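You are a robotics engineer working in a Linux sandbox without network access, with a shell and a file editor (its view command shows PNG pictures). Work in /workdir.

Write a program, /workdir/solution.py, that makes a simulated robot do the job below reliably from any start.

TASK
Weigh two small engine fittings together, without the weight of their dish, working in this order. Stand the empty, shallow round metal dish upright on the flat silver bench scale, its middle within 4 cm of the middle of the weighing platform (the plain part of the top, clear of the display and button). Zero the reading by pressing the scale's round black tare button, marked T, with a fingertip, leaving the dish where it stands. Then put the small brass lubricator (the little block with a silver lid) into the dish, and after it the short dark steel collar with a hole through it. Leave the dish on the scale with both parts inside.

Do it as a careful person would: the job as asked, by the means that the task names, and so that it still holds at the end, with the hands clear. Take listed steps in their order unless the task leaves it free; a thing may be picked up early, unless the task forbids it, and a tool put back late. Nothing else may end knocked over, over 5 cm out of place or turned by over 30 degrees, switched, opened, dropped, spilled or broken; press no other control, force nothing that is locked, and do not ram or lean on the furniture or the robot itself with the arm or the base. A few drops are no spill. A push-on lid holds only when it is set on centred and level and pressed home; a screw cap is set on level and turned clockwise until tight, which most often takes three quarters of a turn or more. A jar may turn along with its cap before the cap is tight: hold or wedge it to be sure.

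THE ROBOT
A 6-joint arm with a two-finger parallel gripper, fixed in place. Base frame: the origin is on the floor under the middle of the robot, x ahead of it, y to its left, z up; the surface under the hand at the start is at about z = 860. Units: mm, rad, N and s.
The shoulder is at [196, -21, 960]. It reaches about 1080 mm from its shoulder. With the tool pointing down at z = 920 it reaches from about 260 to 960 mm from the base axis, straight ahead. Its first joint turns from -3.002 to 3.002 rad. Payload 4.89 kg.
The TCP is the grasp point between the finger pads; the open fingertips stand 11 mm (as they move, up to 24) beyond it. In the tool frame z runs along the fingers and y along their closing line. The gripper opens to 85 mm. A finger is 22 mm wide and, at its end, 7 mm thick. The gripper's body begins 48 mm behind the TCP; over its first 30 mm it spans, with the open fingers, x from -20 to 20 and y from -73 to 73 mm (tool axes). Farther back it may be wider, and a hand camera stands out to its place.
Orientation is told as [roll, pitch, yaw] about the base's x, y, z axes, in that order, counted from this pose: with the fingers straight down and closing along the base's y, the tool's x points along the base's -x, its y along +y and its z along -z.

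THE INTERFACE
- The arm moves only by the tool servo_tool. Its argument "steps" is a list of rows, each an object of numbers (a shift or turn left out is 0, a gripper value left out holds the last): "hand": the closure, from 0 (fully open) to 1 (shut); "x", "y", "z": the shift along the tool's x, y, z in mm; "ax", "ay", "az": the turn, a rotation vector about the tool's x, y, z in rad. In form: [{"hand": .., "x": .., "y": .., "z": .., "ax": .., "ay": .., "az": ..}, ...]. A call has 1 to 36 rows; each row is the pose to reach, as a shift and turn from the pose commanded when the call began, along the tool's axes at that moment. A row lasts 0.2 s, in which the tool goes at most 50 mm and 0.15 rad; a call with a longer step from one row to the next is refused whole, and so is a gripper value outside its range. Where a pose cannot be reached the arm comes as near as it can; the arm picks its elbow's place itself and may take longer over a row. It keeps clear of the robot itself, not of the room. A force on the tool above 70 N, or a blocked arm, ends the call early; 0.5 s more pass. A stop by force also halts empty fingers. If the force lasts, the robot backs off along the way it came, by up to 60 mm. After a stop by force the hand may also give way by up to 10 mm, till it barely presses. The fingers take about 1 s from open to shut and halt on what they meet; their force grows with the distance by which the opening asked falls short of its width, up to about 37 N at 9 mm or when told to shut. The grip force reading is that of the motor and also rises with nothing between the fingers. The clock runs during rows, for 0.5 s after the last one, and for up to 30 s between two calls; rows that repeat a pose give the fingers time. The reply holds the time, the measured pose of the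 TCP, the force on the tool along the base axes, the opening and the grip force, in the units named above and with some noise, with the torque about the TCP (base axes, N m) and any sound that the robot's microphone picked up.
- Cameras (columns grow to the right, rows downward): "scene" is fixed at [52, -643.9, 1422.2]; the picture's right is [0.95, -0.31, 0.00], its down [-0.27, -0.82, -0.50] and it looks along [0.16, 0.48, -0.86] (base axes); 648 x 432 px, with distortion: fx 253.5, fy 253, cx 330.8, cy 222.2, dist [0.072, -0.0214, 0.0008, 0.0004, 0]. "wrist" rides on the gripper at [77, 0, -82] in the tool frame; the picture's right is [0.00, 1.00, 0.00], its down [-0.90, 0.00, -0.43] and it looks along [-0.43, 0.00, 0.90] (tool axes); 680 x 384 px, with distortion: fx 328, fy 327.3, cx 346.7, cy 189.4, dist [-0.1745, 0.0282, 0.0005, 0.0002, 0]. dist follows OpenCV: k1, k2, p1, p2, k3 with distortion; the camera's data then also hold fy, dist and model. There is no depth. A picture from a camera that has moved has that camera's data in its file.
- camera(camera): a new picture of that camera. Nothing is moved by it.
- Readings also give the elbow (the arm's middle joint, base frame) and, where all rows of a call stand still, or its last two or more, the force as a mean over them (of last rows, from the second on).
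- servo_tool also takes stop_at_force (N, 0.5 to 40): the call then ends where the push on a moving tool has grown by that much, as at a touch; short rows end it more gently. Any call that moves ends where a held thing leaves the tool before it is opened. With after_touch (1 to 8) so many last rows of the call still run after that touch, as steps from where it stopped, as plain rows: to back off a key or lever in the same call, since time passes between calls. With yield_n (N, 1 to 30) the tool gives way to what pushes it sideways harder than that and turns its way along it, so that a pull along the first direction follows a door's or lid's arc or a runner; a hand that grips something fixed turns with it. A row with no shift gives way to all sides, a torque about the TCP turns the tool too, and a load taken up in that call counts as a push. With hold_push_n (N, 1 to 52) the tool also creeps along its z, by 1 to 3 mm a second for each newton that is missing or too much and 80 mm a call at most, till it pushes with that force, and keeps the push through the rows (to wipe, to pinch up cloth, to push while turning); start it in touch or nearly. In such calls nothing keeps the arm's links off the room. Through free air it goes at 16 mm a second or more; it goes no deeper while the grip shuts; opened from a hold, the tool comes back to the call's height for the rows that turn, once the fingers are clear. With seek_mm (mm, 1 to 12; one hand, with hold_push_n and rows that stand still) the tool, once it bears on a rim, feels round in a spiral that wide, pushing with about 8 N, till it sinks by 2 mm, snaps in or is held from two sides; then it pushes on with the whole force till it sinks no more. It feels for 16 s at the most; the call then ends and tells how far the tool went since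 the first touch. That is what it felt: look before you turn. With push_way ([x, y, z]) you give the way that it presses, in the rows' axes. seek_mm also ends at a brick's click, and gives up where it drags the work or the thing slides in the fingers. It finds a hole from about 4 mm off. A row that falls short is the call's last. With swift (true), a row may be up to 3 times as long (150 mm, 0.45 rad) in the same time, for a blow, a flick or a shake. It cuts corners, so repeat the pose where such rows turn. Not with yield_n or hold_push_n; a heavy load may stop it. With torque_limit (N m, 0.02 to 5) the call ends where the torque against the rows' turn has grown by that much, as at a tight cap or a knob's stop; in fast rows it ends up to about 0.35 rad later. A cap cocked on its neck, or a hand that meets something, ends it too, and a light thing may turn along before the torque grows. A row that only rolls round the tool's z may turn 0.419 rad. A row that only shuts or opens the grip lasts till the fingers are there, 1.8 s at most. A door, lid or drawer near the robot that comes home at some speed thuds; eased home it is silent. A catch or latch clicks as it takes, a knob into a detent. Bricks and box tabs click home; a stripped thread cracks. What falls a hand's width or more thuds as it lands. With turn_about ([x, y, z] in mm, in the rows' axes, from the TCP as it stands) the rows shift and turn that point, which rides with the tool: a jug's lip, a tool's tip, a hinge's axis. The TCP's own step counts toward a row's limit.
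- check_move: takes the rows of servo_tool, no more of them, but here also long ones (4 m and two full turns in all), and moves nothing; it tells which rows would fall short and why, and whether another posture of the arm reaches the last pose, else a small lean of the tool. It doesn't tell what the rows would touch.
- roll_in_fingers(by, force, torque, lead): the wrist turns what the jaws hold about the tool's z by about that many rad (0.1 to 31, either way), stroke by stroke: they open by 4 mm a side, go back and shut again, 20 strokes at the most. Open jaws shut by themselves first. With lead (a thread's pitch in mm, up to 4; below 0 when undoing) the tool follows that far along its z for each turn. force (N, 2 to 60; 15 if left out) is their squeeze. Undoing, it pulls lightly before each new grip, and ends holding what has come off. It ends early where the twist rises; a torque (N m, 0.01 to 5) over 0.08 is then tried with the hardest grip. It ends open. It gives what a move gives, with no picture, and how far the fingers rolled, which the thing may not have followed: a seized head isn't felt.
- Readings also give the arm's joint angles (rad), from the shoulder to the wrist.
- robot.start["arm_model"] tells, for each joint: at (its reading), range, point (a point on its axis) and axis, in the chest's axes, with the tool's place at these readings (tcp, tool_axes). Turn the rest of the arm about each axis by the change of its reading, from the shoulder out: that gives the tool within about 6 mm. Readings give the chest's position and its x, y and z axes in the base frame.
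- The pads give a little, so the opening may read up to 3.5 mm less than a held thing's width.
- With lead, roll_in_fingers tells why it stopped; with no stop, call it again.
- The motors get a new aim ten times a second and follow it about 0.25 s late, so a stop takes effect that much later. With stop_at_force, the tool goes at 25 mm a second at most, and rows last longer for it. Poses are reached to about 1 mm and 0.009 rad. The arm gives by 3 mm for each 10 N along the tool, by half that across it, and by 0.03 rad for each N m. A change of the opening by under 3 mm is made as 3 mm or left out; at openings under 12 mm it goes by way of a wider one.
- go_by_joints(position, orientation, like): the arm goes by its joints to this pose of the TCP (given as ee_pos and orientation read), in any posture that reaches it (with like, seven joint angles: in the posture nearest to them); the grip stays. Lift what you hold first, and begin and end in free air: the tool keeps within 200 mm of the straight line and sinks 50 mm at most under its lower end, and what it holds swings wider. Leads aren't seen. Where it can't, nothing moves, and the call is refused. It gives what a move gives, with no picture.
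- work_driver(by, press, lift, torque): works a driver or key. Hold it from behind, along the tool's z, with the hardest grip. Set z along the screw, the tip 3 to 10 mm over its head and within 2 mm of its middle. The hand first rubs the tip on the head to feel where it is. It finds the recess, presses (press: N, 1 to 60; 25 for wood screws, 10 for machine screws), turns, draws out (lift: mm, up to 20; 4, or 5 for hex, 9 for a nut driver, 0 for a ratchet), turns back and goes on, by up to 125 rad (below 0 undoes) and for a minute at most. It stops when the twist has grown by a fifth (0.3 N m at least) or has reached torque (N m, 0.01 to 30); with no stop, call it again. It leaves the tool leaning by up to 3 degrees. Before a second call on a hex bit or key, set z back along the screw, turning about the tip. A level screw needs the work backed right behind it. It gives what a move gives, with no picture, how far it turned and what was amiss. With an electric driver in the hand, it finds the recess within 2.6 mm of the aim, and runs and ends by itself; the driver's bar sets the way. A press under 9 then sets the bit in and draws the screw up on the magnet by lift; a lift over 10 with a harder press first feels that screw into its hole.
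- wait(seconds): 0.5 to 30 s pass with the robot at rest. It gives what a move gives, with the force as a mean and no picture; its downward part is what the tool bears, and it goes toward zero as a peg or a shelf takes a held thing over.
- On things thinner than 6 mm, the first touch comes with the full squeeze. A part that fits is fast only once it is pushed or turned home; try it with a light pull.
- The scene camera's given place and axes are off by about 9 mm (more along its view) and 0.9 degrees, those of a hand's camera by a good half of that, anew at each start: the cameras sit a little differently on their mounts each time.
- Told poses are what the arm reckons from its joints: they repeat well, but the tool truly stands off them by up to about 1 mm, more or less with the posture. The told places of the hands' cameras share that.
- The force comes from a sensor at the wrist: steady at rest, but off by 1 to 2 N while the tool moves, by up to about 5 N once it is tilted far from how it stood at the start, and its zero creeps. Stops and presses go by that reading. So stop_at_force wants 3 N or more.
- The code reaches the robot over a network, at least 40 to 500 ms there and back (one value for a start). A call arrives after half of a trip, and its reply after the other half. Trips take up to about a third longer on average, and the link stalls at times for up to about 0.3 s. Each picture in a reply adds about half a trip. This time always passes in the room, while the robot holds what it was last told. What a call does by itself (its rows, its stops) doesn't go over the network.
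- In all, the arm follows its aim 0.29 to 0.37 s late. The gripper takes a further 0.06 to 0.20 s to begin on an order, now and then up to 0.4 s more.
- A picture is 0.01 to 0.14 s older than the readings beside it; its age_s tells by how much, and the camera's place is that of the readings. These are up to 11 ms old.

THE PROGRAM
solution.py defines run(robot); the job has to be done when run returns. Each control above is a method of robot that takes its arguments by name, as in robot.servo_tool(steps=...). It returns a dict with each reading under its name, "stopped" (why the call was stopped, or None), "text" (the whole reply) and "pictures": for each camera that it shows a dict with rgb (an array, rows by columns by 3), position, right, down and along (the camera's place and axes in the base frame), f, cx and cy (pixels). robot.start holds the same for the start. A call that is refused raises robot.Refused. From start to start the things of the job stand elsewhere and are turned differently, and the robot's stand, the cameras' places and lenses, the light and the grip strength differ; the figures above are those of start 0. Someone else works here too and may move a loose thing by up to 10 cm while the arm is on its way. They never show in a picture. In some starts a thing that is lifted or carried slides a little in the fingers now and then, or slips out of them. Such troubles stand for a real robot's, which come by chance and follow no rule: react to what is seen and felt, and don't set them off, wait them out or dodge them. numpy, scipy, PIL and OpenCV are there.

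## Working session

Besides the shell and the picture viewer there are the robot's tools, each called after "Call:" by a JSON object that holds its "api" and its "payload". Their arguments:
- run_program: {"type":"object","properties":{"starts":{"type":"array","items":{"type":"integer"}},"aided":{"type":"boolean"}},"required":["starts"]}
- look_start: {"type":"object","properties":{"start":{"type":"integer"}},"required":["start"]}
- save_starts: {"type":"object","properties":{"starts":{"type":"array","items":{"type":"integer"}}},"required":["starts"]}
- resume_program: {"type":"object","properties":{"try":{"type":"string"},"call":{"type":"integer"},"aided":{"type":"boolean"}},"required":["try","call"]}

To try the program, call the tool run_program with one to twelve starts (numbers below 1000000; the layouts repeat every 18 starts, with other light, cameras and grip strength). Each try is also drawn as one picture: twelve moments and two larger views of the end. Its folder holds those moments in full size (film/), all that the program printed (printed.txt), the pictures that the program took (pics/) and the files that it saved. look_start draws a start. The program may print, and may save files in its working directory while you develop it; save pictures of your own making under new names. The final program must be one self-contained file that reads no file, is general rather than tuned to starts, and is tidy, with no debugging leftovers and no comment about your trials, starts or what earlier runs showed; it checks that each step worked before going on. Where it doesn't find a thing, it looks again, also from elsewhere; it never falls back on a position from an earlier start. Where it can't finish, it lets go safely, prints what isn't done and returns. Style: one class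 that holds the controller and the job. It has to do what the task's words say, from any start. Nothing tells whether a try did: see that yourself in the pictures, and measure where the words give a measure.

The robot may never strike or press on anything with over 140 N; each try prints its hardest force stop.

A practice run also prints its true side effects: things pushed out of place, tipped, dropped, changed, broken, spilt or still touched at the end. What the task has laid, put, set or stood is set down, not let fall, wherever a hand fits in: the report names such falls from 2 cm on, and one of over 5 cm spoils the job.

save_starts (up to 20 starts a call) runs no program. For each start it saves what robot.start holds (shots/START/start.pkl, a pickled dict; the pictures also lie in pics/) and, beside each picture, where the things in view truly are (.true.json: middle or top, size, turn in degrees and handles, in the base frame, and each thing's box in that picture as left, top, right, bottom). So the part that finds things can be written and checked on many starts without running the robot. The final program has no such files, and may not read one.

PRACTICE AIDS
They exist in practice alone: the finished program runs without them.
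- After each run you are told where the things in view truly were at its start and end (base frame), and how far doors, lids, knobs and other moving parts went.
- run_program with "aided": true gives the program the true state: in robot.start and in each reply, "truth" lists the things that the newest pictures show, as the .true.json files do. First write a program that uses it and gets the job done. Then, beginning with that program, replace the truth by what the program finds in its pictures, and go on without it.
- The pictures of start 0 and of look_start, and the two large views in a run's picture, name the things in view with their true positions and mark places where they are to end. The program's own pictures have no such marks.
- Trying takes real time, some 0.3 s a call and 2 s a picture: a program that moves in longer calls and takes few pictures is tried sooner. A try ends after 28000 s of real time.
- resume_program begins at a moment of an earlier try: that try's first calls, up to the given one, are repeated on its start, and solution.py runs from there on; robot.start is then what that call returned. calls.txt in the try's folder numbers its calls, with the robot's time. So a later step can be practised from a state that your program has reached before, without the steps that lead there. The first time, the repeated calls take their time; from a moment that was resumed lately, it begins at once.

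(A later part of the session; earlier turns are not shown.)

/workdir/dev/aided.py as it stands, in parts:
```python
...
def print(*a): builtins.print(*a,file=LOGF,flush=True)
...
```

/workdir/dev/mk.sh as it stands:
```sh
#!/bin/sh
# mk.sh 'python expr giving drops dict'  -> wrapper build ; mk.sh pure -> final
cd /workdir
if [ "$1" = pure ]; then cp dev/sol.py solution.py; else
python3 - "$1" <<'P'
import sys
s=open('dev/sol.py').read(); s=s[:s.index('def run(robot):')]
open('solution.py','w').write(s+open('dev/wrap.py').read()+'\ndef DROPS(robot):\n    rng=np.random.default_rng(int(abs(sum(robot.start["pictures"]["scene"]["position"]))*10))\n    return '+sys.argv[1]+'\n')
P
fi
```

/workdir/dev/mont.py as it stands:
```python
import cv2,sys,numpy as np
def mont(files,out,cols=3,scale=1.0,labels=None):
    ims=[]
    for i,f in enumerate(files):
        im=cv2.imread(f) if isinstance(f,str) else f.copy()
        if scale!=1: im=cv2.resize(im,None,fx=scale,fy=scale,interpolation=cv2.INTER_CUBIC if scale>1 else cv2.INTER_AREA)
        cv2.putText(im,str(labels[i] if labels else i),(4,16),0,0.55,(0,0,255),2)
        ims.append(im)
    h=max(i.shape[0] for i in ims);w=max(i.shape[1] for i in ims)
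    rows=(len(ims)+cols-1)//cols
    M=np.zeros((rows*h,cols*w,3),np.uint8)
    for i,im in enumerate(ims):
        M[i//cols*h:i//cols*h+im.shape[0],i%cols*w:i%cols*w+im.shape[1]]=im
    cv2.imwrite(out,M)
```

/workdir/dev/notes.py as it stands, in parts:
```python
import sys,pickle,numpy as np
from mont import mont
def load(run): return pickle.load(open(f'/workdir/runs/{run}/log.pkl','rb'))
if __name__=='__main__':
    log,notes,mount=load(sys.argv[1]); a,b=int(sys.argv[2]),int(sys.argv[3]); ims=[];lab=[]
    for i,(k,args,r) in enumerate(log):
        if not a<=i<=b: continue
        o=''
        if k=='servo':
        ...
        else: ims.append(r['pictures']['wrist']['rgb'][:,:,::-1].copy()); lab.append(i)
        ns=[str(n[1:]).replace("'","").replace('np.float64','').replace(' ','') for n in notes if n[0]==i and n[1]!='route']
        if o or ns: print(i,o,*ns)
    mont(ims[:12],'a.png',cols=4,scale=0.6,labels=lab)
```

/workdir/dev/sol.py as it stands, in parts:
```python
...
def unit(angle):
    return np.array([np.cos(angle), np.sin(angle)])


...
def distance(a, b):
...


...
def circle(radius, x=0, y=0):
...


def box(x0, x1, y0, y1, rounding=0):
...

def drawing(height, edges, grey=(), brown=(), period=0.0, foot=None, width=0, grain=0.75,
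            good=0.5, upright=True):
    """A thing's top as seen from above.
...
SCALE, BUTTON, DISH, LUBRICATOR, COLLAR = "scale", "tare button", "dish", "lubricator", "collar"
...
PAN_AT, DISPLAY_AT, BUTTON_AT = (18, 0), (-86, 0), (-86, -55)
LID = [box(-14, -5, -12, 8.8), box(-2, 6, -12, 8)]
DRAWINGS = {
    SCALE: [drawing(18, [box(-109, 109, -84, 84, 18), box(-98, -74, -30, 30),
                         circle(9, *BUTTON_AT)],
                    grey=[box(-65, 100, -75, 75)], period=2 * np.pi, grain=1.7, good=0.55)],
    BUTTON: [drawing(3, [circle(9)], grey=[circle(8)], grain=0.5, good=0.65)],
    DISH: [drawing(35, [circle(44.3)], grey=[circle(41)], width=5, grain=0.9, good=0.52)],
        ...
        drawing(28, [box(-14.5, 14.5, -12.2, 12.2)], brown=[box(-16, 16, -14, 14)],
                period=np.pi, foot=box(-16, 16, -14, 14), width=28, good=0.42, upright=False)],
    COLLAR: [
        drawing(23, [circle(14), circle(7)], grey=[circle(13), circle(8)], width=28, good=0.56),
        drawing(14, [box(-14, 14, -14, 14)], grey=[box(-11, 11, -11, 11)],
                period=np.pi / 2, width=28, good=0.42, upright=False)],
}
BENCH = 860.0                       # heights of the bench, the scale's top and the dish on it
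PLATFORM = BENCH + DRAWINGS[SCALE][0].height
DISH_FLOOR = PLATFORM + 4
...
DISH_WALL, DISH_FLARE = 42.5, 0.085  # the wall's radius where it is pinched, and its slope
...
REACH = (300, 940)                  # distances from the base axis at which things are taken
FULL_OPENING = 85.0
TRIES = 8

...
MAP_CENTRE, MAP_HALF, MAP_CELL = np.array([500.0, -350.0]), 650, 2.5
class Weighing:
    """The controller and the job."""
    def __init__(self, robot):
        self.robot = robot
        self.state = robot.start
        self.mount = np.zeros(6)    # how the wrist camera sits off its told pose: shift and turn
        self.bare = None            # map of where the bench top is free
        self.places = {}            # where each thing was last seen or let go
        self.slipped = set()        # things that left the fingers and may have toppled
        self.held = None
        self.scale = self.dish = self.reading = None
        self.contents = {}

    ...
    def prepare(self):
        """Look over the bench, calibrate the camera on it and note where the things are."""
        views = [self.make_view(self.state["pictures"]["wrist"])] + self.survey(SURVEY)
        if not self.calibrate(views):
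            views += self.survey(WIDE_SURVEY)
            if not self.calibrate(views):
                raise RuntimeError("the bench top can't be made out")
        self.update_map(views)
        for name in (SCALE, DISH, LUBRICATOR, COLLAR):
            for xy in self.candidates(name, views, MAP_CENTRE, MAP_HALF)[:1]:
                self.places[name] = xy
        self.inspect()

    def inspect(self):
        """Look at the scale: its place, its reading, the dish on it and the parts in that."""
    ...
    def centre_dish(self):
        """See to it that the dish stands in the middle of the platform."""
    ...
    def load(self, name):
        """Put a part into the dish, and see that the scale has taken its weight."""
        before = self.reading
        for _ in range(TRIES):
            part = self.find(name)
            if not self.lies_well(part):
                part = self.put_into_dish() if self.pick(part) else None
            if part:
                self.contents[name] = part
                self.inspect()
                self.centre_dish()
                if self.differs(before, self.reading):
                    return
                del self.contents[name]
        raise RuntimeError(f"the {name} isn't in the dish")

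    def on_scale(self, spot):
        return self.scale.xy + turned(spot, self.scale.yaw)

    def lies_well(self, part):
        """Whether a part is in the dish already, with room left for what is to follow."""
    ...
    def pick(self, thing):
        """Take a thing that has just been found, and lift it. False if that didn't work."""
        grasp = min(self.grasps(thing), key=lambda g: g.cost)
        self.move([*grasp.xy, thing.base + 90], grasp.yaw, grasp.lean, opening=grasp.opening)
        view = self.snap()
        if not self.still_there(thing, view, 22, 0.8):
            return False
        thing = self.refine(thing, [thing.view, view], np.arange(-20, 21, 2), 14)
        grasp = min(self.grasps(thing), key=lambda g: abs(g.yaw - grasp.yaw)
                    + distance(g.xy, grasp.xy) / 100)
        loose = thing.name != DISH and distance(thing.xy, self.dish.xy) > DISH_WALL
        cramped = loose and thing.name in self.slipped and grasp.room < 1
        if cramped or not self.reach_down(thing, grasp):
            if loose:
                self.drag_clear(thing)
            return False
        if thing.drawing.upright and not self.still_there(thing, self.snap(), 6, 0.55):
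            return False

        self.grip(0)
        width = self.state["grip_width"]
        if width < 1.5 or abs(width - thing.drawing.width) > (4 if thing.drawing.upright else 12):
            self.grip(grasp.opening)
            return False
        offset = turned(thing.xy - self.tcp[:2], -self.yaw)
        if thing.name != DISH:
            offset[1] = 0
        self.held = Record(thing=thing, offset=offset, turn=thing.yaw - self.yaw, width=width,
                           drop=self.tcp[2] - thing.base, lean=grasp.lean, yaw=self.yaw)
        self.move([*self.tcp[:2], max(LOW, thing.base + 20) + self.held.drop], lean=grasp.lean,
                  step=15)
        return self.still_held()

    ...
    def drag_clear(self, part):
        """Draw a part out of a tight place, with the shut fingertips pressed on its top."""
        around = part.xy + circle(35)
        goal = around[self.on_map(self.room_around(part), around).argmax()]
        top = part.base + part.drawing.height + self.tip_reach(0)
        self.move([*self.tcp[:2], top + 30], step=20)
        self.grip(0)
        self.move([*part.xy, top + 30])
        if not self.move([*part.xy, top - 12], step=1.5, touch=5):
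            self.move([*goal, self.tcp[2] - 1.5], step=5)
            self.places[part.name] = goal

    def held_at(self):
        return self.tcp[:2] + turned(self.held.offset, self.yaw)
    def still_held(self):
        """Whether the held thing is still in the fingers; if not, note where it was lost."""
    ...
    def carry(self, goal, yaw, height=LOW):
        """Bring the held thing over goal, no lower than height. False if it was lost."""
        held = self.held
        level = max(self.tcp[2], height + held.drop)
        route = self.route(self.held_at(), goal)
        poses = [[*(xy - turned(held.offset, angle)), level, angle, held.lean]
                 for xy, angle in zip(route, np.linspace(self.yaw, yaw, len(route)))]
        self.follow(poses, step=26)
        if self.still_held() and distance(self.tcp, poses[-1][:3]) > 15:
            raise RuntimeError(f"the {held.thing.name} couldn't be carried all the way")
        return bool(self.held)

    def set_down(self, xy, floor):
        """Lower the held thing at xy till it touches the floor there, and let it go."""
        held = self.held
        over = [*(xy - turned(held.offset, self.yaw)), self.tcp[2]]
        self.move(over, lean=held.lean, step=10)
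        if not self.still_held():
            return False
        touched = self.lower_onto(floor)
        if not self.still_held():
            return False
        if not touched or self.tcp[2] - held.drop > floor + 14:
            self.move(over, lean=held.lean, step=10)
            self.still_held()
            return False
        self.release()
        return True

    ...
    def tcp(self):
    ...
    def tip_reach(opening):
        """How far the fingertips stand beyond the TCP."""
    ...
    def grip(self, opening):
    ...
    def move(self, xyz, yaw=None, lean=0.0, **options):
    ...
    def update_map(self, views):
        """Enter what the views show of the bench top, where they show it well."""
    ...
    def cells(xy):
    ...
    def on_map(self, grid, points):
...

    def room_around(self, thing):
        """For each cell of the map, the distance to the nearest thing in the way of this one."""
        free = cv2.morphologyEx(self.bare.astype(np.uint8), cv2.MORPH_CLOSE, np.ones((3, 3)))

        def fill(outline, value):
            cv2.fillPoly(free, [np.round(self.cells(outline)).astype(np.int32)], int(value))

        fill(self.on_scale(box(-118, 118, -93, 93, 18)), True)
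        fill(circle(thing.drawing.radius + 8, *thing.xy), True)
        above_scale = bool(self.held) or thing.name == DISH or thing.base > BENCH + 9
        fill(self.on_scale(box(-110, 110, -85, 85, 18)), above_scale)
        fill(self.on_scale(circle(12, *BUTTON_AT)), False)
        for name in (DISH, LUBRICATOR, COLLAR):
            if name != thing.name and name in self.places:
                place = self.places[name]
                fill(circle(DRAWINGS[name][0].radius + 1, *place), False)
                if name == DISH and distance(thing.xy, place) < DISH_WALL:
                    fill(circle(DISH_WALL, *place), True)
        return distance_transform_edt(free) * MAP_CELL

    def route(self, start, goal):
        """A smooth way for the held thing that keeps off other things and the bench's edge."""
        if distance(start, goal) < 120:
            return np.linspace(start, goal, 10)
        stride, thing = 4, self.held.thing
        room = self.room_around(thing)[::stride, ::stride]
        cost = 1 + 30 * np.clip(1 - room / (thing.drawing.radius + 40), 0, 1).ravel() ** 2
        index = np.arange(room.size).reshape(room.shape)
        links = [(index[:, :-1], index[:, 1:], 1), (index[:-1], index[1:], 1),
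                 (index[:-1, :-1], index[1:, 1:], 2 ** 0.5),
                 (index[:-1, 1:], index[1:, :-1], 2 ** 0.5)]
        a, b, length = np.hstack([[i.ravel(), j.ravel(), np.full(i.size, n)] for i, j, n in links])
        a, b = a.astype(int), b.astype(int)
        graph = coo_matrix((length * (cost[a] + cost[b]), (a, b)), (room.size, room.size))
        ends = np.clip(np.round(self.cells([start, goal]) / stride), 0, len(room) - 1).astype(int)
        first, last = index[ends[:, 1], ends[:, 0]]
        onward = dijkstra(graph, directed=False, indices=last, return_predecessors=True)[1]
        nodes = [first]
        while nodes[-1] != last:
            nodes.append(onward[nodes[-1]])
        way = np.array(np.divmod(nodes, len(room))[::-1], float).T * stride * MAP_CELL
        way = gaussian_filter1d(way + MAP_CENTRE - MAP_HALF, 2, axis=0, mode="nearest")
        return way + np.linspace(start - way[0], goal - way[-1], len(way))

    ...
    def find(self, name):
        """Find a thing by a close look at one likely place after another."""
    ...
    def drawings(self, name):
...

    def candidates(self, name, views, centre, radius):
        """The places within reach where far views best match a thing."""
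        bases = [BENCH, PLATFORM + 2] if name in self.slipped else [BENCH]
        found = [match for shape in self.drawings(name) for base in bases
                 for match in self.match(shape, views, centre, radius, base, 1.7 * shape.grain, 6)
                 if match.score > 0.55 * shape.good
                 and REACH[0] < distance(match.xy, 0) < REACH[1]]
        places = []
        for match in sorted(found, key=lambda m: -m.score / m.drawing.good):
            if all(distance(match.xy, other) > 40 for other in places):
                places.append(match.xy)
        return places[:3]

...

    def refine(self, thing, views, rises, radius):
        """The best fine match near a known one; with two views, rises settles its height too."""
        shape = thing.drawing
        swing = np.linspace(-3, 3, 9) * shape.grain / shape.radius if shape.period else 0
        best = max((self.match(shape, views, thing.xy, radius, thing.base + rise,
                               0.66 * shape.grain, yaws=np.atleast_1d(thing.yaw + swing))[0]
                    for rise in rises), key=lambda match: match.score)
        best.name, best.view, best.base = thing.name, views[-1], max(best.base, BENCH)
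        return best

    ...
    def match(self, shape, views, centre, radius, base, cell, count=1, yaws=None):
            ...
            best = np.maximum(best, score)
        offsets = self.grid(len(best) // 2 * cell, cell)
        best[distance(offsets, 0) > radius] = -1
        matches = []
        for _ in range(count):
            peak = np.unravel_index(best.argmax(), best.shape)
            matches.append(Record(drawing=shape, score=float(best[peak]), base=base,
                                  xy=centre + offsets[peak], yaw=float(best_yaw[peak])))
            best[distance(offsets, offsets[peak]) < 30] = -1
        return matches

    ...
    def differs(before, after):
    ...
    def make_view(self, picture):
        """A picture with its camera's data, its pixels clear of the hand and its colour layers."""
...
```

View /workdir/dev/a.png

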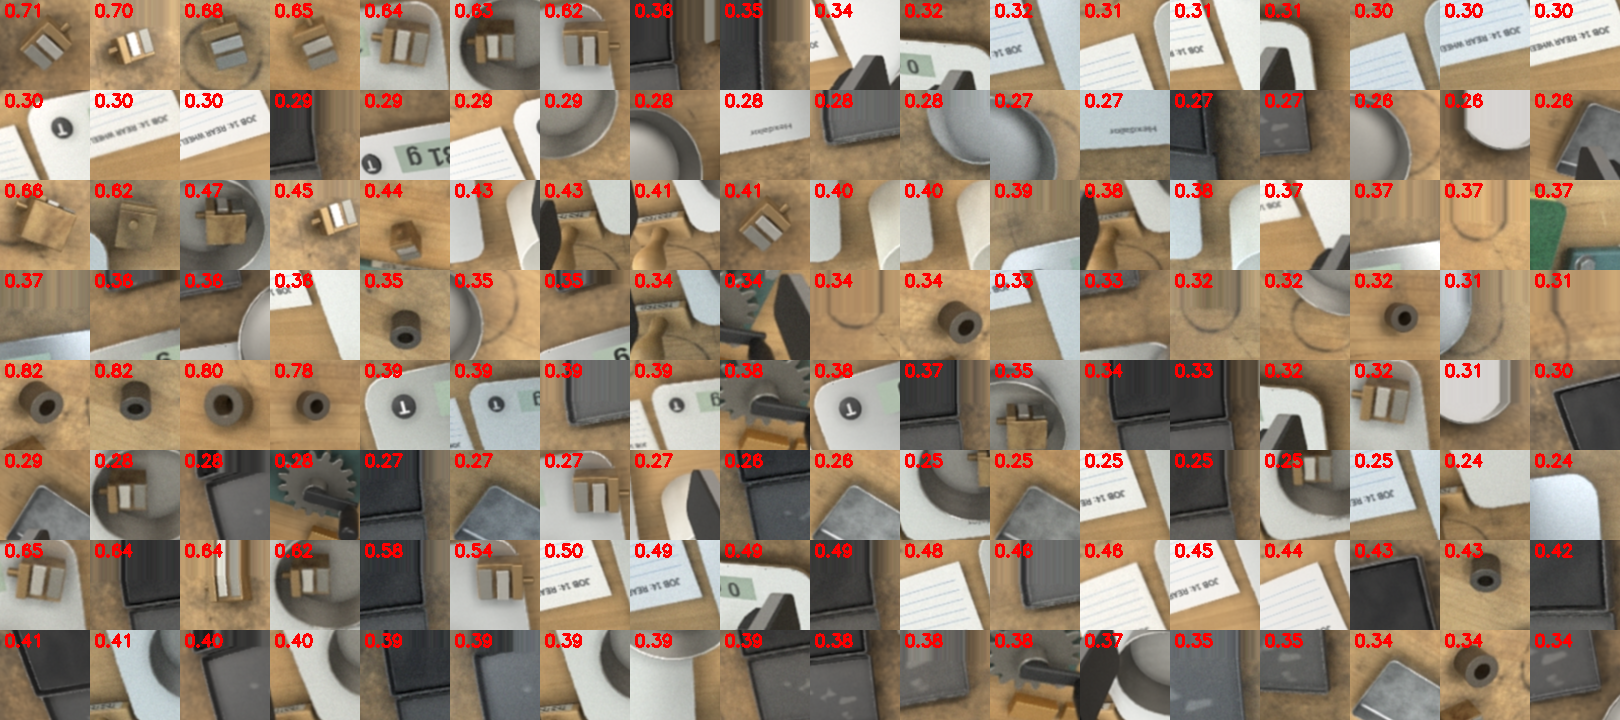

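```bash
cd /workdir/dev; python3 - <<'E'
s=open('sol.py').read()
def rep(a,b):
    global s
    assert s.count(a)==1,(s.count(a),a); s=s.replace(a,b)
def between(a,b,new):
    global s
    i=s.index(a); j=s.index(b,i); s=s[:i]+new+s[j:]
rep("width=28, good=0.42, upright=False)],\n    COLLAR","width=28, good=0.47, upright=False)],\n    COLLAR")
rep("period=np.pi / 2, width=28, good=0.42, upright=False)","period=np.pi / 2, width=28, good=0.47, upright=False)")
rep("TRIES = 8","TRIES = 12")
rep('''        self.bare = None            # map of where the bench top is free
''','''        self.bare = None            # map of where the bench top is free
        self.clutter = None         # map of the things that have no part in the job
''')
rep('''                self.places[name] = xy
        self.inspect()
''','''                self.places[name] = xy
        self.inspect()
        self.clutter = 1 - self.free_bench(self.places)
''')
rep('''        thing = self.refine(thing, [thing.view, view], np.arange(-20, 21, 2), 14)
''','''        rises = np.arange(-2, 23, 2) if thing.drawing.upright else [0]
        thing = self.refine(thing, [thing.view, view], rises, 14)
''')
rep('''        if not self.move([*part.xy, top - 12], step=1.5, touch=5):
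            self.move([*goal, self.tcp[2] - 1.5], step=5)
''','''        touched = not self.move([*spot, top - 12], step=1.5, touch=5)
        if touched and self.tcp[2] < top + 5:
            self.move([*goal, self.tcp[2] - 1.5], step=5)
''')
rep('''        top = part.base + part.drawing.height + self.tip_reach(0)
''','''        spot = part.xy + 0.12 * (goal - part.xy)
        top = part.base + max(part.drawing.height, part.drawing.width) + self.tip_reach(0)
''')
rep("        self.move([*part.xy, top + 30])\n","        self.move([*spot, top + 30])\n")
rep('''        route = self.route(self.held_at(), goal)
''','''        route = self.route(self.held_at(), goal)
''')
rep('''        if self.still_held() and distance(self.tcp, poses[-1][:3]) > 15:
            raise RuntimeError(f"the {held.thing.name} couldn't be carried all the way")
        return bool(self.held)
''','''        if not self.still_held():
            # The arm runs on a little after a loss, so the thing lies farther back on the way.
            stop = self.places[held.thing.name]
            self.places[held.thing.name] = route[np.argmax(distance(route, stop) < 55)]
            return False
        if distance(self.tcp, poses[-1][:3]) > 15:
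            raise RuntimeError(f"the {held.thing.name} couldn't be carried all the way")
        return True
''')
between('    def room_around(self, thing):','    def route(self, start, goal):','''    def fill(self, grid, outline, value):
        cv2.fillPoly(grid, [np.round(self.cells(outline)).astype(np.int32)], int(value))

    def free_bench(self, places):
        """The map of the bare bench, as it would be without the scale and the things at places."""
        free = cv2.morphologyEx(self.bare.astype(np.uint8), cv2.MORPH_CLOSE, np.ones((3, 3)))
        self.fill(free, self.on_scale(box(-118, 118, -93, 93, 18)), True)
        for name in places.keys() - {SCALE}:
            self.fill(free, circle(DRAWINGS[name][0].radius + 8, *places[name]), True)
        return free

    def room_around(self, thing):
        """For each cell of the map, the distance to the nearest thing in the way of this one."""
        free = self.free_bench({thing.name: thing.xy})
        above_scale = bool(self.held) or thing.name == DISH or thing.base > BENCH + 9
        self.fill(free, self.on_scale(SCALE_OUTLINE), above_scale)
        self.fill(free, self.on_scale(circle(12, *BUTTON_AT)), False)
        for name in (DISH, LUBRICATOR, COLLAR):
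            if name != thing.name and name in self.places:
                place = self.places[name]
                self.fill(free, circle(DRAWINGS[name][0].radius + 1, *place), False)
                if name == DISH and distance(thing.xy, place) < DISH_WALL:
                    self.fill(free, circle(DISH_WALL, *place), True)
        return distance_transform_edt(free) * MAP_CELL

''')
rep('''LID = [box''','''SCALE_OUTLINE = box(-109, 109, -84, 84, 18)
LID = [box''')
rep('''    SCALE: [drawing(18, [box(-109, 109, -84, 84, 18), box(-98, -74, -30, 30),
                         circle(9, *BUTTON_AT)],
''','''    SCALE: [drawing(18, [SCALE_OUTLINE, box(-98, -74, -30, 30), circle(9, *BUTTON_AT)],
''')
between('    def candidates(self, name','    def refine(self, thing','''    def plausible(self, name, match):
        """Whether a match stands at the height of what is under it, and isn't some other thing."""
        if name in (SCALE, BUTTON) or not self.scale:
            return True
        outline = self.on_scale(SCALE_OUTLINE).astype(np.float32)
        inside = cv2.pointPolygonTest(outline, tuple(match.xy), True)
        if (inside if match.base < BENCH + 9 else -inside) > 8:
            return False
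        others = [self.places[other] for other in self.places.keys() - {name, SCALE, DISH}]
        return match.drawing.upright or (self.on_map(self.clutter, [match.xy])[0] < 0.5
                                         and all(distance(match.xy, xy) > 16 for xy in others))

    def candidates(self, name, views, centre, radius):
        """The places within reach where far views best match a thing."""
        bases = [BENCH, PLATFORM + 2] if self.scale and name != SCALE else [BENCH]
        found = [match for shape in self.drawings(name) for base in bases
                 for match in self.match(shape, views, centre, radius, base, 1.7 * shape.grain, 12)
                 if match.score > 0.55 * shape.good and self.plausible(name, match)
                 and REACH[0] < distance(match.xy, 0) < REACH[1]]
        places = []
        for match in sorted(found, key=lambda m: -m.score / m.drawing.good):
            if all(distance(match.xy, other) > 40 for other in places):
                places.append(match.xy)
        return places[:3]

    def recognise(self, name, view, centre, radius, bases):
        """The thing as a close view shows it near centre, on one of these heights, or None."""
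        for shape in self.drawings(name):
            found = [match for base in bases
                     for match in self.match(shape, [view], centre, radius, base, shape.grain, 6)
                     if match.score > 0 and self.plausible(name, match)]
            if found:
                best = max(found, key=lambda match: match.score)
                best.name = name
                best = self.refine(best, [view], [0], 3)
                if best.score > shape.good:
                    return best
        return None

''')
rep("best[distance(offsets, offsets[peak]) < 30] = -1","best[distance(offsets, offsets[peak]) < 18] = -1")
open('sol.py','w').write(s)
E
cat > t7.py <<'E'
# replay every recognise of toppled things from the stress logs with the current code
import sys,numpy as np
from notes import load
from sol import *
for run in sys.argv[1:]:
    log,notes,mount=load(run); w=Weighing(Record(start=log[0][2])); w.mount=mount; V=[]
    for i,(k,a,r) in enumerate(log):
        if k!='camera': w.state=r
        if k=='servo': continue
        ns=[n for n in notes if n[0]==i and n[1]=='rec']
        if i<=12: V.append(w.make_view(r['pictures']['wrist']))
        if i==12:
            w.update_map(V)
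            for nm in (DISH,LUBRICATOR,COLLAR): w.places[nm]=np.array([n for n in notes if n[1]=='rec' and n[2]==nm and n[3]][0][3][1])
        for n in ns:
            if n[2]==SCALE and n[3]:
                w.scale=Record(xy=np.array(n[3][1]),yaw=n[3][2])
                if w.clutter is None: w.clutter=1-w.free_bench(w.places)
            if n[2] in (LUBRICATOR,COLLAR) and (not n[3] or not n[3][4]):
                w.slipped.add(n[2]); v=w.make_view(r['pictures']['wrist']); insp=ns[0][2]==SCALE
                t=w.recognise(n[2],v,w.places[DISH] if insp else w.tcp[:2]-10*unit(w.yaw),32 if insp else 110,[DISH_FLOOR] if insp else [BENCH,PLATFORM+2])
                print(run[4:],i,n[2][:3],'insp' if insp else '',n[3] and (n[3][0],n[3][1],n[3][3]),'->',t and (round(t.score,2),t.xy.round().tolist(),t.base))
            if n[3] and n[2]!=BUTTON: w.places[n[2]]=np.array(n[3][1])
E
time python3 t7.py $(ls ../runs | grep -E '^01[01]_') | sed 's/np.float64//g' | awk '!s[$1 $3 substr($5,1,4) substr($6,1,3)]++' | head -50
```

```text
Traceback (most recent call last):
  File "/workdir/dev/t7.py", line 14, in <module>
    for nm in (DISH,LUBRICATOR,COLLAR): w.places[nm]=np.array([n for n in notes if n[1]=='rec' and n[2]==nm and n[3]][0][3][1])
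                                                              ~~~~~~~~~~~~~~~~~~~~~~~~~~~~~~~~~~~~~~~~~~~~~~~~~~~~~~~^^^
IndexError: list index out of range

real	0m0.922s
user	0m0.989s
sys	0m0.141s
```

```bash
cd /workdir/dev; python3 - <<'E'
s=open('t7.py').read()
s=s.replace("w.places[nm]=np.array([n for n in notes if n[1]=='rec' and n[2]==nm and n[3]][0][3][1])","w.places[nm]=np.array(([n[3][1] for n in notes if n[1]=='rec' and n[2]==nm and n[3]]+[[0,0.]])[0])")
open('t7.py','w').write(s)
E
time python3 t7.py $(ls ../runs | grep -E '^01[01]_') | sed 's/np.float64//g' | awk '!s[$1 $3 $4 substr($5,1,3) substr($6,1,3)]++' | head -50
```

```text
start20 63 lub  (0.67, [534.0, -509.3], 860.0) -> (0.67, [534.0, -509.0], 860.0)
start20 70 lub  (0.58, [533.0, -510.1], 860.0) -> (0.58, [533.0, -511.0], 860.0)
start20 79 lub  (0.61, [538.6, -576.8], 860.0) -> (0.61, [539.0, -577.0], 860.0)
start20 86 lub  (0.58, [538.6, -575.3], 860.0) -> (0.57, [538.0, -575.0], 860.0)
start20 93 lub  (0.59, [538.6, -575.3], 860.0) -> (0.59, [539.0, -575.0], 860.0)
start20 100 lub  (0.6, [539.1, -575.8], 860.0) -> (0.6, [539.0, -576.0], 860.0)
start21 64 lub  (0.73, [444.9, -358.4], 860.0) -> (0.73, [445.0, -358.0], 860.0)
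start21 78 lub insp (0.62, [462.6, -689.6], 882.0) -> (0.62, [463.0, -690.0], 882.0)
start21 147 col insp (0.45, [434.4, -709.5], 882.0) -> None
start22 67 lub  (0.73, [407.8, -647.5], 860.0) -> (0.73, [408.0, -648.0], 860.0)
start22 74 lub  (0.66, [407.0, -646.8], 860.0) -> (0.67, [407.0, -647.0], 860.0)
start22 81 lub  (0.69, [407.5, -646.8], 860.0) -> (0.69, [407.0, -647.0], 860.0)
start22 95 lub  (0.67, [407.3, -646.5], 860.0) -> (0.66, [407.0, -647.0], 860.0)
start32 64 lub  (0.63, [465.9, -528.6], 860.0) -> (0.63, [466.0, -529.0], 860.0)
start32 71 lub  (0.64, [466.7, -528.9], 860.0) -> (0.64, [467.0, -529.0], 860.0)
start32 85 lub insp (0.58, [491.9, -688.3], 882.0) -> (0.57, [492.0, -688.0], 882.0)
start32 99 col  (0.54, [453.6, -525.6], 860.0) -> (0.54, [454.0, -525.0], 860.0)
start32 108 col  (0.75, [442.2, -588.7], 860.0) -> (0.73, [436.0, -589.0], 880.0)
start32 122 col insp (0.48, [465.8, -711.9], 882.0) -> (0.48, [466.0, -711.0], 882.0)
start20 86 lub  (0.55, [457.3, -626.0], 860.0) -> (0.53, [455.0, -622.0], 880.0)
start20 100 lub insp (0.57, [491.9, -669.2], 882.0) -> (0.57, [492.0, -669.0], 882.0)
start20 114 col  (0.72, [457.1, -623.7], 860.0) -> (0.68, [454.0, -619.0], 880.0)
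start20 129 col insp (0.55, [474.5, -691.7], 882.0) -> (0.55, [474.0, -692.0], 882.0)
start22 134 col  (0.71, [340.9, -717.6], 880.0) -> (0.71, [341.0, -718.0], 880.0)
start22 144 col  (0.67, [344.6, -725.2], 860.0) -> (0.56, [341.0, -719.0], 880.0)
start22 154 col  (0.76, [339.9, -713.7], 880.0) -> (0.76, [340.0, -713.0], 880.0)
start22 164 col  (0.74, [327.6, -698.2], 860.0) -> (0.68, [325.0, -689.0], 880.0)
start23 64 lub  (0.59, [401.8, -692.1], 880.0) -> (0.58, [401.0, -692.0], 880.0)
start23 78 lub insp (0.69, [428.1, -759.3], 882.0) -> (0.69, [428.0, -759.0], 882.0)
start29 94 col  (0.53, [458.6, -553.9], 860.0) -> (0.52, [458.0, -554.0], 860.0)
start29 109 col insp (0.5, [434.7, -727.7], 882.0) -> (0.47, [452.0, -685.0], 882.0)
real	2m2.096s
user	2m2.108s
sys	0m0.540s
```

```bash
cd /workdir/dev; python3 - <<'E'
s=open('sol.py').read()
def rep(a,b):
    global s
    assert s.count(a)==1,(s.count(a),a); s=s.replace(a,b)
s=s.replace("self.slipped","self.upset")
rep("self.upset = set()        # things that left the fingers and may have toppled","self.upset = set()          # things that slipped or were pushed, and may have toppled")
rep('''            part = self.find(name)
            if not self.lies_well(part):''','''            part = self.fallen_on_scale(name, before) or self.find(name)
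            if not self.lies_well(part):''')
rep('''    def on_scale(self, spot):
''','''    def fallen_on_scale(self, name, before):
        """A part that was lost near the dish, if the display shows that the scale bears it."""
        if name not in self.upset or distance(self.places[name], self.dish.xy) > 110:
            return None
        self.inspect()
        self.centre_dish()
        if not self.differs(before, self.reading):
            return None
        view = self.scale.view
        part = self.recognise(name, view, self.scale.xy, 135, [PLATFORM + 2])
        if not part:
            # It isn't beside the dish, so it lies askew inside.
            shape = DRAWINGS[name][-1]
            part = self.match(shape, [view], self.dish.xy, 28, DISH_FLOOR, shape.grain)[0]
            part.name, part.view = name, view
        self.places[name] = part.xy
        return part

    def on_scale(self, spot):
''')
rep('''            self.grip(grasp.opening)
            return False
''','''            self.grip(grasp.opening)
            self.upset.add(thing.name)
            return False
''')
rep('''            self.places[part.name] = goal
''','''            self.places[part.name] = goal
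            self.upset.add(part.name)
''')
open('sol.py','w').write(s)
E
./mk.sh '{LUBRICATOR:[rng.uniform(20,60)],COLLAR:[rng.uniform(20,60)]}'
```

```text
(no output)
```

Call:
{"api": "run_program", "payload": {"starts": [22,24,25,26,27,28]}}

```text
start 22: the program ran to its end; ended at 213 s after 85 calls; force stops 0; side effects: none; picture: runs/012_start22/film.png
truly, at the start (base frame, mm): weighing dish middle [484.0, -252.0, 878.0], turned -87.0 degrees; bench scale pan top [368.0, -760.0, 878.0], turned -141.0 degrees; bench scale tare button middle [259.0, -714.0, 879.0], slid to -0.0 (shut 0.0, open 2.0); brass lubricator middle [288.0, -480.0, 875.0], turned -34.0 degrees; dark spacer collar middle [505.0, -426.0, 871.0], turned 154.0 degrees; vice jaw middle [-53.0, -576.0, 930.0], slid to 0.0 (shut 0.0, open 80.0); vice screw bar middle [-101.0, -519.0, 906.0], turned to 0.0 degrees (shut 0.0, open 200.0); ink pad middle [225.0, -569.0, 868.0], turned -141.0 degrees; job card middle [193.0, -815.0, 861.0], turned -138.0 degrees
truly, at the end (base frame, mm): weighing dish middle [366.0, -758.0, 896.0], turned -119.0 degrees; bench scale pan top [368.0, -760.0, 878.0], turned -141.0 degrees; bench scale tare button middle [259.0, -714.0, 879.0], slid to -0.0 (shut 0.0, open 2.0); brass lubricator middle [383.0, -753.0, 894.0], turned -1.0 degrees; dark spacer collar middle [343.0, -759.0, 896.0], turned 77.0 degrees; bench scale middle [356.0, -746.0, 869.0], turned -141.0 degrees; pot of small nuts middle [503.0, -704.0, 898.0], turned -141.0 degrees; rubber stamp middle [326.0, -899.0, 899.0], turned -141.0 degrees; job card middle [193.0, -815.0, 861.0], turned -138.0 degrees; sponge middle [471.0, -555.0, 876.0]; ink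 pad middle [225.0, -569.0, 868.0], turned -141.0 degrees; wire brush middle [491.0, -920.0, 880.0], turned -137.0 degrees; grease tin lid middle [212.0, -980.0, 913.0], turned -121.0 degrees; grease tin middle [212.0, -980.0, 888.0], turned -121.0 degrees; gauge lifting knob middle [702.0, -704.0, 1041.0], slid to -0.0 (shut 0.0, open 24.0); water jug middle [580.0, -989.0, 932.0], turned -141.0 degrees
truly, parts that move: bench scale tare button slides from 0 (shut) to 2 (open) mm: -0 at the start, -0 to 1.6 on the way, -0 at the end; vice jaw slides from 0 (shut) to 80 (open) mm: 0 at the start, 0 to 0 on the way, 0 at the end; vice screw bar turns from 0 (shut) to 200 (open) degrees: 0 at the start, 0 to 0 on the way, 0 at the end; mesh rig crank turns from 0 (shut) to 360 (open) degrees: 0 at the start, 0 to 0 on the way, 0 at the end; test pump lever turns from 0 (shut) to 40 (open) degrees: -0 at the start, -0 to -0 on the way, -0 at the end; pump ram slides from 0 (shut) to 32 (open) mm: 0 at the start, 0 to 0 on the way, 0 at the end; let-off valve turns from 0 (shut) to 90 (open) degrees: 0 at the start, 0 to 0 on the way, 0 at the end; gauge lifting knob slides from 0 (shut) to 24 (open) mm: -0 at the start, -0 to -0 on the way, -0 at the end
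Done: stand the dish on the scale
Done: zero the reading
test drop lubricator 51 from pan [ 363. -707.  956.]
The lubricator slipped out of the fingers
Done: put the lubricator into the dish
test drop collar 20 from pan [ 354. -745.  956.]
The collar slipped out of the fingers
Done: put the collar into the dish

start 24: the program ran to its end; ended at 258 s after 98 calls; force stops 0; side effects: none; picture: runs/012_start24/film.png
truly, at the start (base frame, mm): weighing dish middle [568.0, -209.0, 878.0], turned -71.0 degrees; bench scale pan top [533.0, -716.0, 878.0], turned -135.0 degrees; bench scale tare button middle [421.0, -680.0, 879.0], slid to -0.0 (shut 0.0, open 2.0); brass lubricator middle [325.0, -391.0, 875.0], turned 101.0 degrees; dark spacer collar middle [714.0, -108.0, 871.0], turned 20.0 degrees; vice jaw middle [97.0, -572.0, 930.0], slid to 0.0 (shut 0.0, open 80.0); vice screw bar middle [45.0, -519.0, 906.0], turned to 0.0 degrees (shut 0.0, open 200.0); ink pad middle [373.0, -539.0, 868.0], turned -135.0 degrees; job card middle [364.0, -787.0, 861.0], turned -132.0 degrees
truly, at the end (base frame, mm): weighing dish middle [530.0, -713.0, 896.0], turned -106.0 degrees; bench scale pan top [533.0, -716.0, 878.0], turned -135.0 degrees; bench scale tare button middle [421.0, -680.0, 879.0], slid to -0.0 (shut 0.0, open 2.0); brass lubricator middle [516.0, -703.0, 894.0], turned 88.0 degrees; dark spacer collar middle [521.0, -672.0, 925.0], turned -20.0 degrees; bench scale middle [521.0, -703.0, 869.0], turned -135.0 degrees; pot of small nuts middle [662.0, -648.0, 898.0], turned -135.0 degrees; rubber stamp middle [505.0, -858.0, 899.0], turned -135.0 degrees; job card middle [364.0, -787.0, 861.0], turned -132.0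 degrees; sponge middle [618.0, -502.0, 876.0]; ink pad middle [373.0, -539.0, 868.0], turned -135.0 degrees; wire brush middle [671.0, -863.0, 880.0], turned -131.0 degrees; grease tin lid middle [399.0, -950.0, 913.0], turned -115.0 degrees; grease tin middle [399.0, -950.0, 888.0], turned -115.0 degrees; gauge lifting knob middle [861.0, -629.0, 1041.0], slid to -0.0 (shut 0.0, open 24.0); primer tin lid middle [476.0, -1028.0, 913.0], turned -115.0 degrees
truly, parts that move: bench scale tare button slides from 0 (shut) to 2 (open) mm: -0 at the start, -0 to 1 on the way, -0 at the end; vice jaw slides from 0 (shut) to 80 (open) mm: 0 at the start, 0 to 0 on the way, 0 at the end; vice screw bar turns from 0 (shut) to 200 (open) degrees: 0 at the start, 0 to 0 on the way, 0 at the end; mesh rig crank turns from 0 (shut) to 360 (open) degrees: 0 at the start, 0 to 0 on the way, 0 at the end; gauge needle turns from 0 (shut) to 350 (open) degrees: -0 at the start, -0 to -0 on the way, -0 at the end; gauge lifting knob slides from 0 (shut) to 24 (open) mm: -0 at the start, -0 to -0 on the way, -0 at the end
Done: stand the dish on the scale
Done: zero the reading
test drop lubricator 28 from pan [ 517. -692.  956.]
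The lubricator slipped out of the fingers
Done: put the lubricator into the dish
The collar slipped out of the fingers
The collar slipped out of the fingers
test drop collar 45 from pan [ 520. -672.  956.]
The collar slipped out of the fingers
Done: put the collar into the dish

start 25: the program ran to its end; ended at 228 s after 93 calls; force stops 0; side effects: none; picture: runs/012_start25/film.png
truly, at the start (base frame, mm): weighing dish middle [412.0, -259.0, 878.0], turned 153.0 degrees; bench scale pan top [421.0, -719.0, 878.0], turned -141.0 degrees; bench scale tare button middle [313.0, -673.0, 879.0], slid to -0.0 (shut 0.0, open 2.0); brass lubricator middle [579.0, -377.0, 875.0], turned -86.0 degrees; dark spacer collar middle [740.0, -295.0, 871.0], turned 138.0 degrees; ink pad middle [279.0, -528.0, 868.0], turned -141.0 degrees; sponge middle [526.0, -514.0, 876.0]
truly, at the end (base frame, mm): weighing dish middle [423.0, -720.0, 896.0], turned 127.0 degrees; bench scale pan top [421.0, -719.0, 878.0], turned -141.0 degrees; bench scale tare button middle [313.0, -673.0, 879.0], slid to -0.0 (shut 0.0, open 2.0); brass lubricator middle [434.0, -703.0, 897.0], turned -59.0 degrees; dark spacer collar middle [414.0, -731.0, 896.0], turned -40.0 degrees; bench scale middle [410.0, -705.0, 869.0], turned -141.0 degrees; pot of small nuts middle [557.0, -663.0, 898.0], turned -141.0 degrees; rubber stamp middle [380.0, -858.0, 899.0], turned -141.0 degrees; job card middle [247.0, -774.0, 861.0], turned -138.0 degrees; sponge middle [526.0, -514.0, 876.0]; ink pad middle [279.0, -528.0, 868.0], turned -141.0 degrees; wire brush middle [545.0, -879.0, 880.0], turned -137.0 degrees; grease tin lid middle [265.0, -939.0, 913.0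], turned -121.0 degrees; grease tin middle [265.0, -939.0, 888.0], turned -121.0 degrees; gauge lifting knob middle [756.0, -663.0, 1041.0], slid to -0.0 (shut 0.0, open 24.0); primer tin lid middle [334.0, -1024.0, 913.0], turned -121.0 degrees
truly, parts that move: bench scale tare button slides from 0 (shut) to 2 (open) mm: -0 at the start, -0 to 1.7 on the way, -0 at the end; vice jaw slides from 0 (shut) to 80 (open) mm: 0 at the start, 0 to 0 on the way, 0 at the end; vice screw bar turns from 0 (shut) to 200 (open) degrees: 0 at the start, 0 to 0 on the way, 0 at the end; mesh rig crank turns from 0 (shut) to 360 (open) degrees: 0 at the start, 0 to 0 on the way, 0 at the end; top tool chest drawer slides from 0 (shut) to 375 (open) mm: 0 at the start, 0 to 0 on the way, 0 at the end; gauge lifting knob slides from 0 (shut) to 24 (open) mm: -0 at the start, -0 to -0 on the way, -0 at the end; test pump lever turns from 0 (shut) to 40 (open) degrees: -0 at the start, -0 to -0 on the way, -0 at the end; let-off valve turns from 0 (shut) to 90 (open) degrees: 0 at the start, 0 to 0 on the way, 0 at the end
Done: stand the dish on the scale
Done: zero the reading
test drop lubricator 19 from pan [ 432. -703.  955.]
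The lubricator slipped out of the fingers
Done: put the lubricator into the dish
test drop collar 56 from pan [ 407. -665.  956.]
The collar slipped out of the fingers
Done: put the collar into the dish

start 26: the program ran to its end; ended at 222 s after 89 calls; force stops 0; side effects: none; picture: runs/012_start26/film.png
truly, at the start (base frame, mm): weighing dish middle [511.0, -338.0, 878.0], turned -83.0 degrees; bench scale pan top [471.0, -747.0, 878.0], turned -138.0 degrees; bench scale tare button middle [360.0, -708.0, 879.0], slid to -0.0 (shut 0.0, open 2.0); brass lubricator middle [406.0, -374.0, 875.0], turned -49.0 degrees; dark spacer collar middle [387.0, -458.0, 871.0], turned -78.0 degrees; ink pad middle [318.0, -565.0, 868.0], turned -138.0 degrees; sponge middle [563.0, -537.0, 876.0]; vice jaw middle [40.0, -588.0, 930.0], slid to 0.0 (shut 0.0, open 80.0); bench scale middle [459.0, -734.0, 869.0], turned -138.0 degrees; pot of small nuts middle [603.0, -684.0, 898.0], turned -138.0 degrees; job card middle [300.0, -812.0, 861.0], turned -135.0 degrees
truly, at the end (base frame, mm): weighing dish middle [472.0, -747.0, 896.0], turned -107.0 degrees; bench scale pan top [471.0, -747.0, 878.0], turned -138.0 degrees; bench scale tare button middle [360.0, -708.0, 879.0], slid to -0.0 (shut 0.0, open 2.0); brass lubricator middle [491.0, -741.0, 894.0], turned -147.0 degrees; dark spacer collar middle [454.0, -753.0, 893.0], turned 65.0 degrees; bench scale middle [459.0, -734.0, 869.0], turned -138.0 degrees; pot of small nuts middle [603.0, -684.0, 898.0], turned -138.0 degrees; rubber stamp middle [438.0, -889.0, 899.0], turned -138.0 degrees; job card middle [300.0, -812.0, 861.0], turned -135.0 degrees; sponge middle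 [563.0, -537.0, 876.0]; ink pad middle [318.0, -565.0, 868.0], turned -138.0 degrees; wire brush middle [604.0, -900.0, 880.0], turned -134.0 degrees; grease tin lid middle [328.0, -976.0, 913.0], turned -118.0 degrees; grease tin middle [328.0, -976.0, 888.0], turned -118.0 degrees; gauge lifting knob middle [802.0, -672.0, 1041.0], slid to -0.0 (shut 0.0, open 24.0); primer tin lid middle [402.0, -1057.0, 913.0], turned -118.0 degrees
truly, parts that move: bench scale tare button slides from 0 (shut) to 2 (open) mm: -0 at the start, -0 to 0.9 on the way, -0 at the end; vice jaw slides from 0 (shut) to 80 (open) mm: 0 at the start, 0 to 0 on the way, 0 at the end; vice screw bar turns from 0 (shut) to 200 (open) degrees: 0 at the start, 0 to 0 on the way, 0 at the end; mesh rig crank turns from 0 (shut) to 360 (open) degrees: 0 at the start, 0 to 0 on the way, 0 at the end; gauge lifting knob slides from 0 (shut) to 24 (open) mm: -0 at the start, -0 to -0 on the way, -0 at the end; test pump lever turns from 0 (shut) to 40 (open) degrees: -0 at the start, -0 to -0 on the way, -0 at the end; top tool chest drawer slides from 0 (shut) to 375 (open) mm: 0 at the start, 0 to 0 on the way, 0 at the end; second tool chest drawer slides from 0 (shut) to 375 (open) mm: 0 at the start, 0 to 0 on the way, 0 at the end
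Done: stand the dish on the scale
Done: zero the reading
test drop lubricator 35 from pan [ 472. -712.  956.]
The lubricator slipped out of the fingers
Done: put the lubricator into the dish
test drop collar 52 from pan [ 452. -698.  957.]
The collar slipped out of the fingers
Done: put the collar into the dish

start 27: the program ran to its end; ended at 238 s after 105 calls; force stops 0; side effects: none; picture: runs/012_start27/film.png
truly, at the start (base frame, mm): weighing dish middle [537.0, -213.0, 878.0], turned 4.0 degrees; bench scale pan top [435.0, -757.0, 878.0], turned -140.0 degrees; bench scale tare button middle [326.0, -713.0, 879.0], slid to -0.0 (shut 0.0, open 2.0); brass lubricator middle [389.0, -381.0, 875.0], turned -8.0 degrees; dark spacer collar middle [602.0, -326.0, 871.0], turned 178.0 degrees; ink pad middle [289.0, -568.0, 868.0], turned -140.0 degrees; sponge middle [536.0, -551.0, 876.0]
truly, at the end (base frame, mm): weighing dish middle [434.0, -760.0, 896.0], turned -32.0 degrees; bench scale pan top [435.0, -757.0, 878.0], turned -140.0 degrees; bench scale tare button middle [326.0, -713.0, 879.0], slid to -0.0 (shut 0.0, open 2.0); brass lubricator middle [420.0, -769.0, 894.0], turned 170.0 degrees; dark spacer collar middle [433.0, -738.0, 896.0], turned -142.0 degrees; bench scale middle [423.0, -743.0, 869.0], turned -140.0 degrees; pot of small nuts middle [569.0, -699.0, 898.0], turned -140.0 degrees; rubber stamp middle [396.0, -897.0, 899.0], turned -140.0 degrees; job card middle [261.0, -814.0, 861.0], turned -137.0 degrees; sponge middle [536.0, -551.0, 876.0]; ink pad middle [289.0, -568.0, 868.0], turned -140.0 degrees; wire brush middle [561.0, -915.0, 880.0], turned -136.0 degrees; grease tin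 lid middle [282.0, -980.0, 913.0], turned -120.0 degrees; grease tin middle [282.0, -980.0, 888.0], turned -120.0 degrees; gauge lifting knob middle [769.0, -696.0, 1041.0], slid to -0.0 (shut 0.0, open 24.0); primer tin lid middle [353.0, -1064.0, 913.0], turned -120.0 degrees
truly, parts that move: bench scale tare button slides from 0 (shut) to 2 (open) mm: -0 at the start, -0 to 1.1 on the way, -0 at the end; vice jaw slides from 0 (shut) to 80 (open) mm: 0 at the start, 0 to 0 on the way, 0 at the end; vice screw bar turns from 0 (shut) to 200 (open) degrees: 0 at the start, 0 to 0 on the way, 0 at the end; mesh rig crank turns from 0 (shut) to 360 (open) degrees: 0 at the start, 0 to 0 on the way, 0 at the end; gauge lifting knob slides from 0 (shut) to 24 (open) mm: -0 at the start, -0 to -0 on the way, -0 at the end; top tool chest drawer slides from 0 (shut) to 375 (open) mm: 0 at the start, 0 to 0 on the way, 0 at the end; second tool chest drawer slides from 0 (shut) to 375 (open) mm: 0 at the start, 0 to 0 on the way, 0 at the end; let-off valve turns from 0 (shut) to 90 (open) degrees: 0 at the start, 0 to 0 on the way, 0 at the end
The dish slipped out of the fingers
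Done: stand the dish on the scale
Done: zero the reading
test drop lubricator 43 from pan [ 435. -714.  956.]
The lubricator slipped out of the fingers
Done: put the lubricator into the dish
The collar slipped out of the fingers
test drop collar 21 from pan [ 441. -737.  953.]
The collar slipped out of the fingers
Done: put the collar into the dish

start 28: the program ran to its end; ended at 360 s after 140 calls; force stops 0; side effects: none; picture: runs/012_start28/film.png
truly, at the start (base frame, mm): weighing dish middle [353.0, -310.0, 878.0], turned 123.0 degrees; bench scale pan top [487.0, -665.0, 878.0], turned -131.0 degrees; bench scale tare button middle [372.0, -639.0, 879.0], slid to -0.0 (shut 0.0, open 2.0); brass lubricator middle [522.0, -339.0, 875.0], turned 28.0 degrees; dark spacer collar middle [590.0, -302.0, 871.0], turned -129.0 degrees; mesh rig crank middle [731.0, -322.0, 900.0], turned to 0.0 degrees (shut 0.0, open 360.0); sponge middle [553.0, -445.0, 876.0]; steel parts tray middle [823.0, -123.0, 871.0], turned -131.0 degrees
truly, at the end (base frame, mm): weighing dish middle [488.0, -656.0, 896.0], turned 112.0 degrees; bench scale pan top [487.0, -665.0, 878.0], turned -131.0 degrees; bench scale tare button middle [372.0, -639.0, 879.0], slid to -0.0 (shut 0.0, open 2.0); brass lubricator middle [477.0, -666.0, 897.0], turned 133.0 degrees; dark spacer collar middle [488.0, -633.0, 893.0], turned -33.0 degrees; bench scale middle [473.0, -653.0, 869.0], turned -131.0 degrees; pot of small nuts middle [610.0, -586.0, 898.0], turned -131.0 degrees; rubber stamp middle [470.0, -809.0, 899.0], turned -131.0 degrees; job card middle [324.0, -749.0, 861.0], turned -128.0 degrees; sponge middle [553.0, -445.0, 876.0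]; ink pad middle [312.0, -502.0, 868.0], turned -131.0 degrees; wire brush middle [636.0, -800.0, 880.0], turned -127.0 degrees; grease tin lid middle [372.0, -909.0, 913.0], turned -111.0 degrees; grease tin middle [372.0, -909.0, 888.0], turned -111.0 degrees; gauge lifting knob middle [806.0, -551.0, 1041.0], slid to -0.0 (shut 0.0, open 24.0); primer tin lid middle [455.0, -980.0, 913.0], turned -111.0 degrees
truly, parts that move: bench scale tare button slides from 0 (shut) to 2 (open) mm: -0 at the start, -0 to 1.3 on the way, -0 at the end; mesh rig crank turns from 0 (shut) to 360 (open) degrees: 0 at the start, 0 to 0 on the way, 0 at the end; vice jaw slides from 0 (shut) to 80 (open) mm: 0 at the start, 0 to 0 on the way, 0 at the end; vice screw bar turns from 0 (shut) to 200 (open) degrees: 0 at the start, 0 to 0 on the way, 0 at the end; test pump lever turns from 0 (shut) to 40 (open) degrees: -0 at the start, -0 to -0 on the way, -0 at the end; pump ram slides from 0 (shut) to 32 (open) mm: 0 at the start, 0 to 0 on the way, 0 at the end; gauge lifting knob slides from 0 (shut) to 24 (open) mm: -0 at the start, -0 to -0 on the way, -0 at the end; gauge needle turns from 0 (shut) to 350 (open) degrees: -0 at the start, -0 to -0 on the way, -0 at the end
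Done: stand the dish on the scale
Done: zero the reading
test drop lubricator 35 from pan [ 483. -629.  955.]
The lubricator slipped out of the fingers
Done: put the lubricator into the dish
test drop collar 36 from pan [ 492. -629.  956.]
The collar slipped out of the fingers
Done: put the collar into the dish
```

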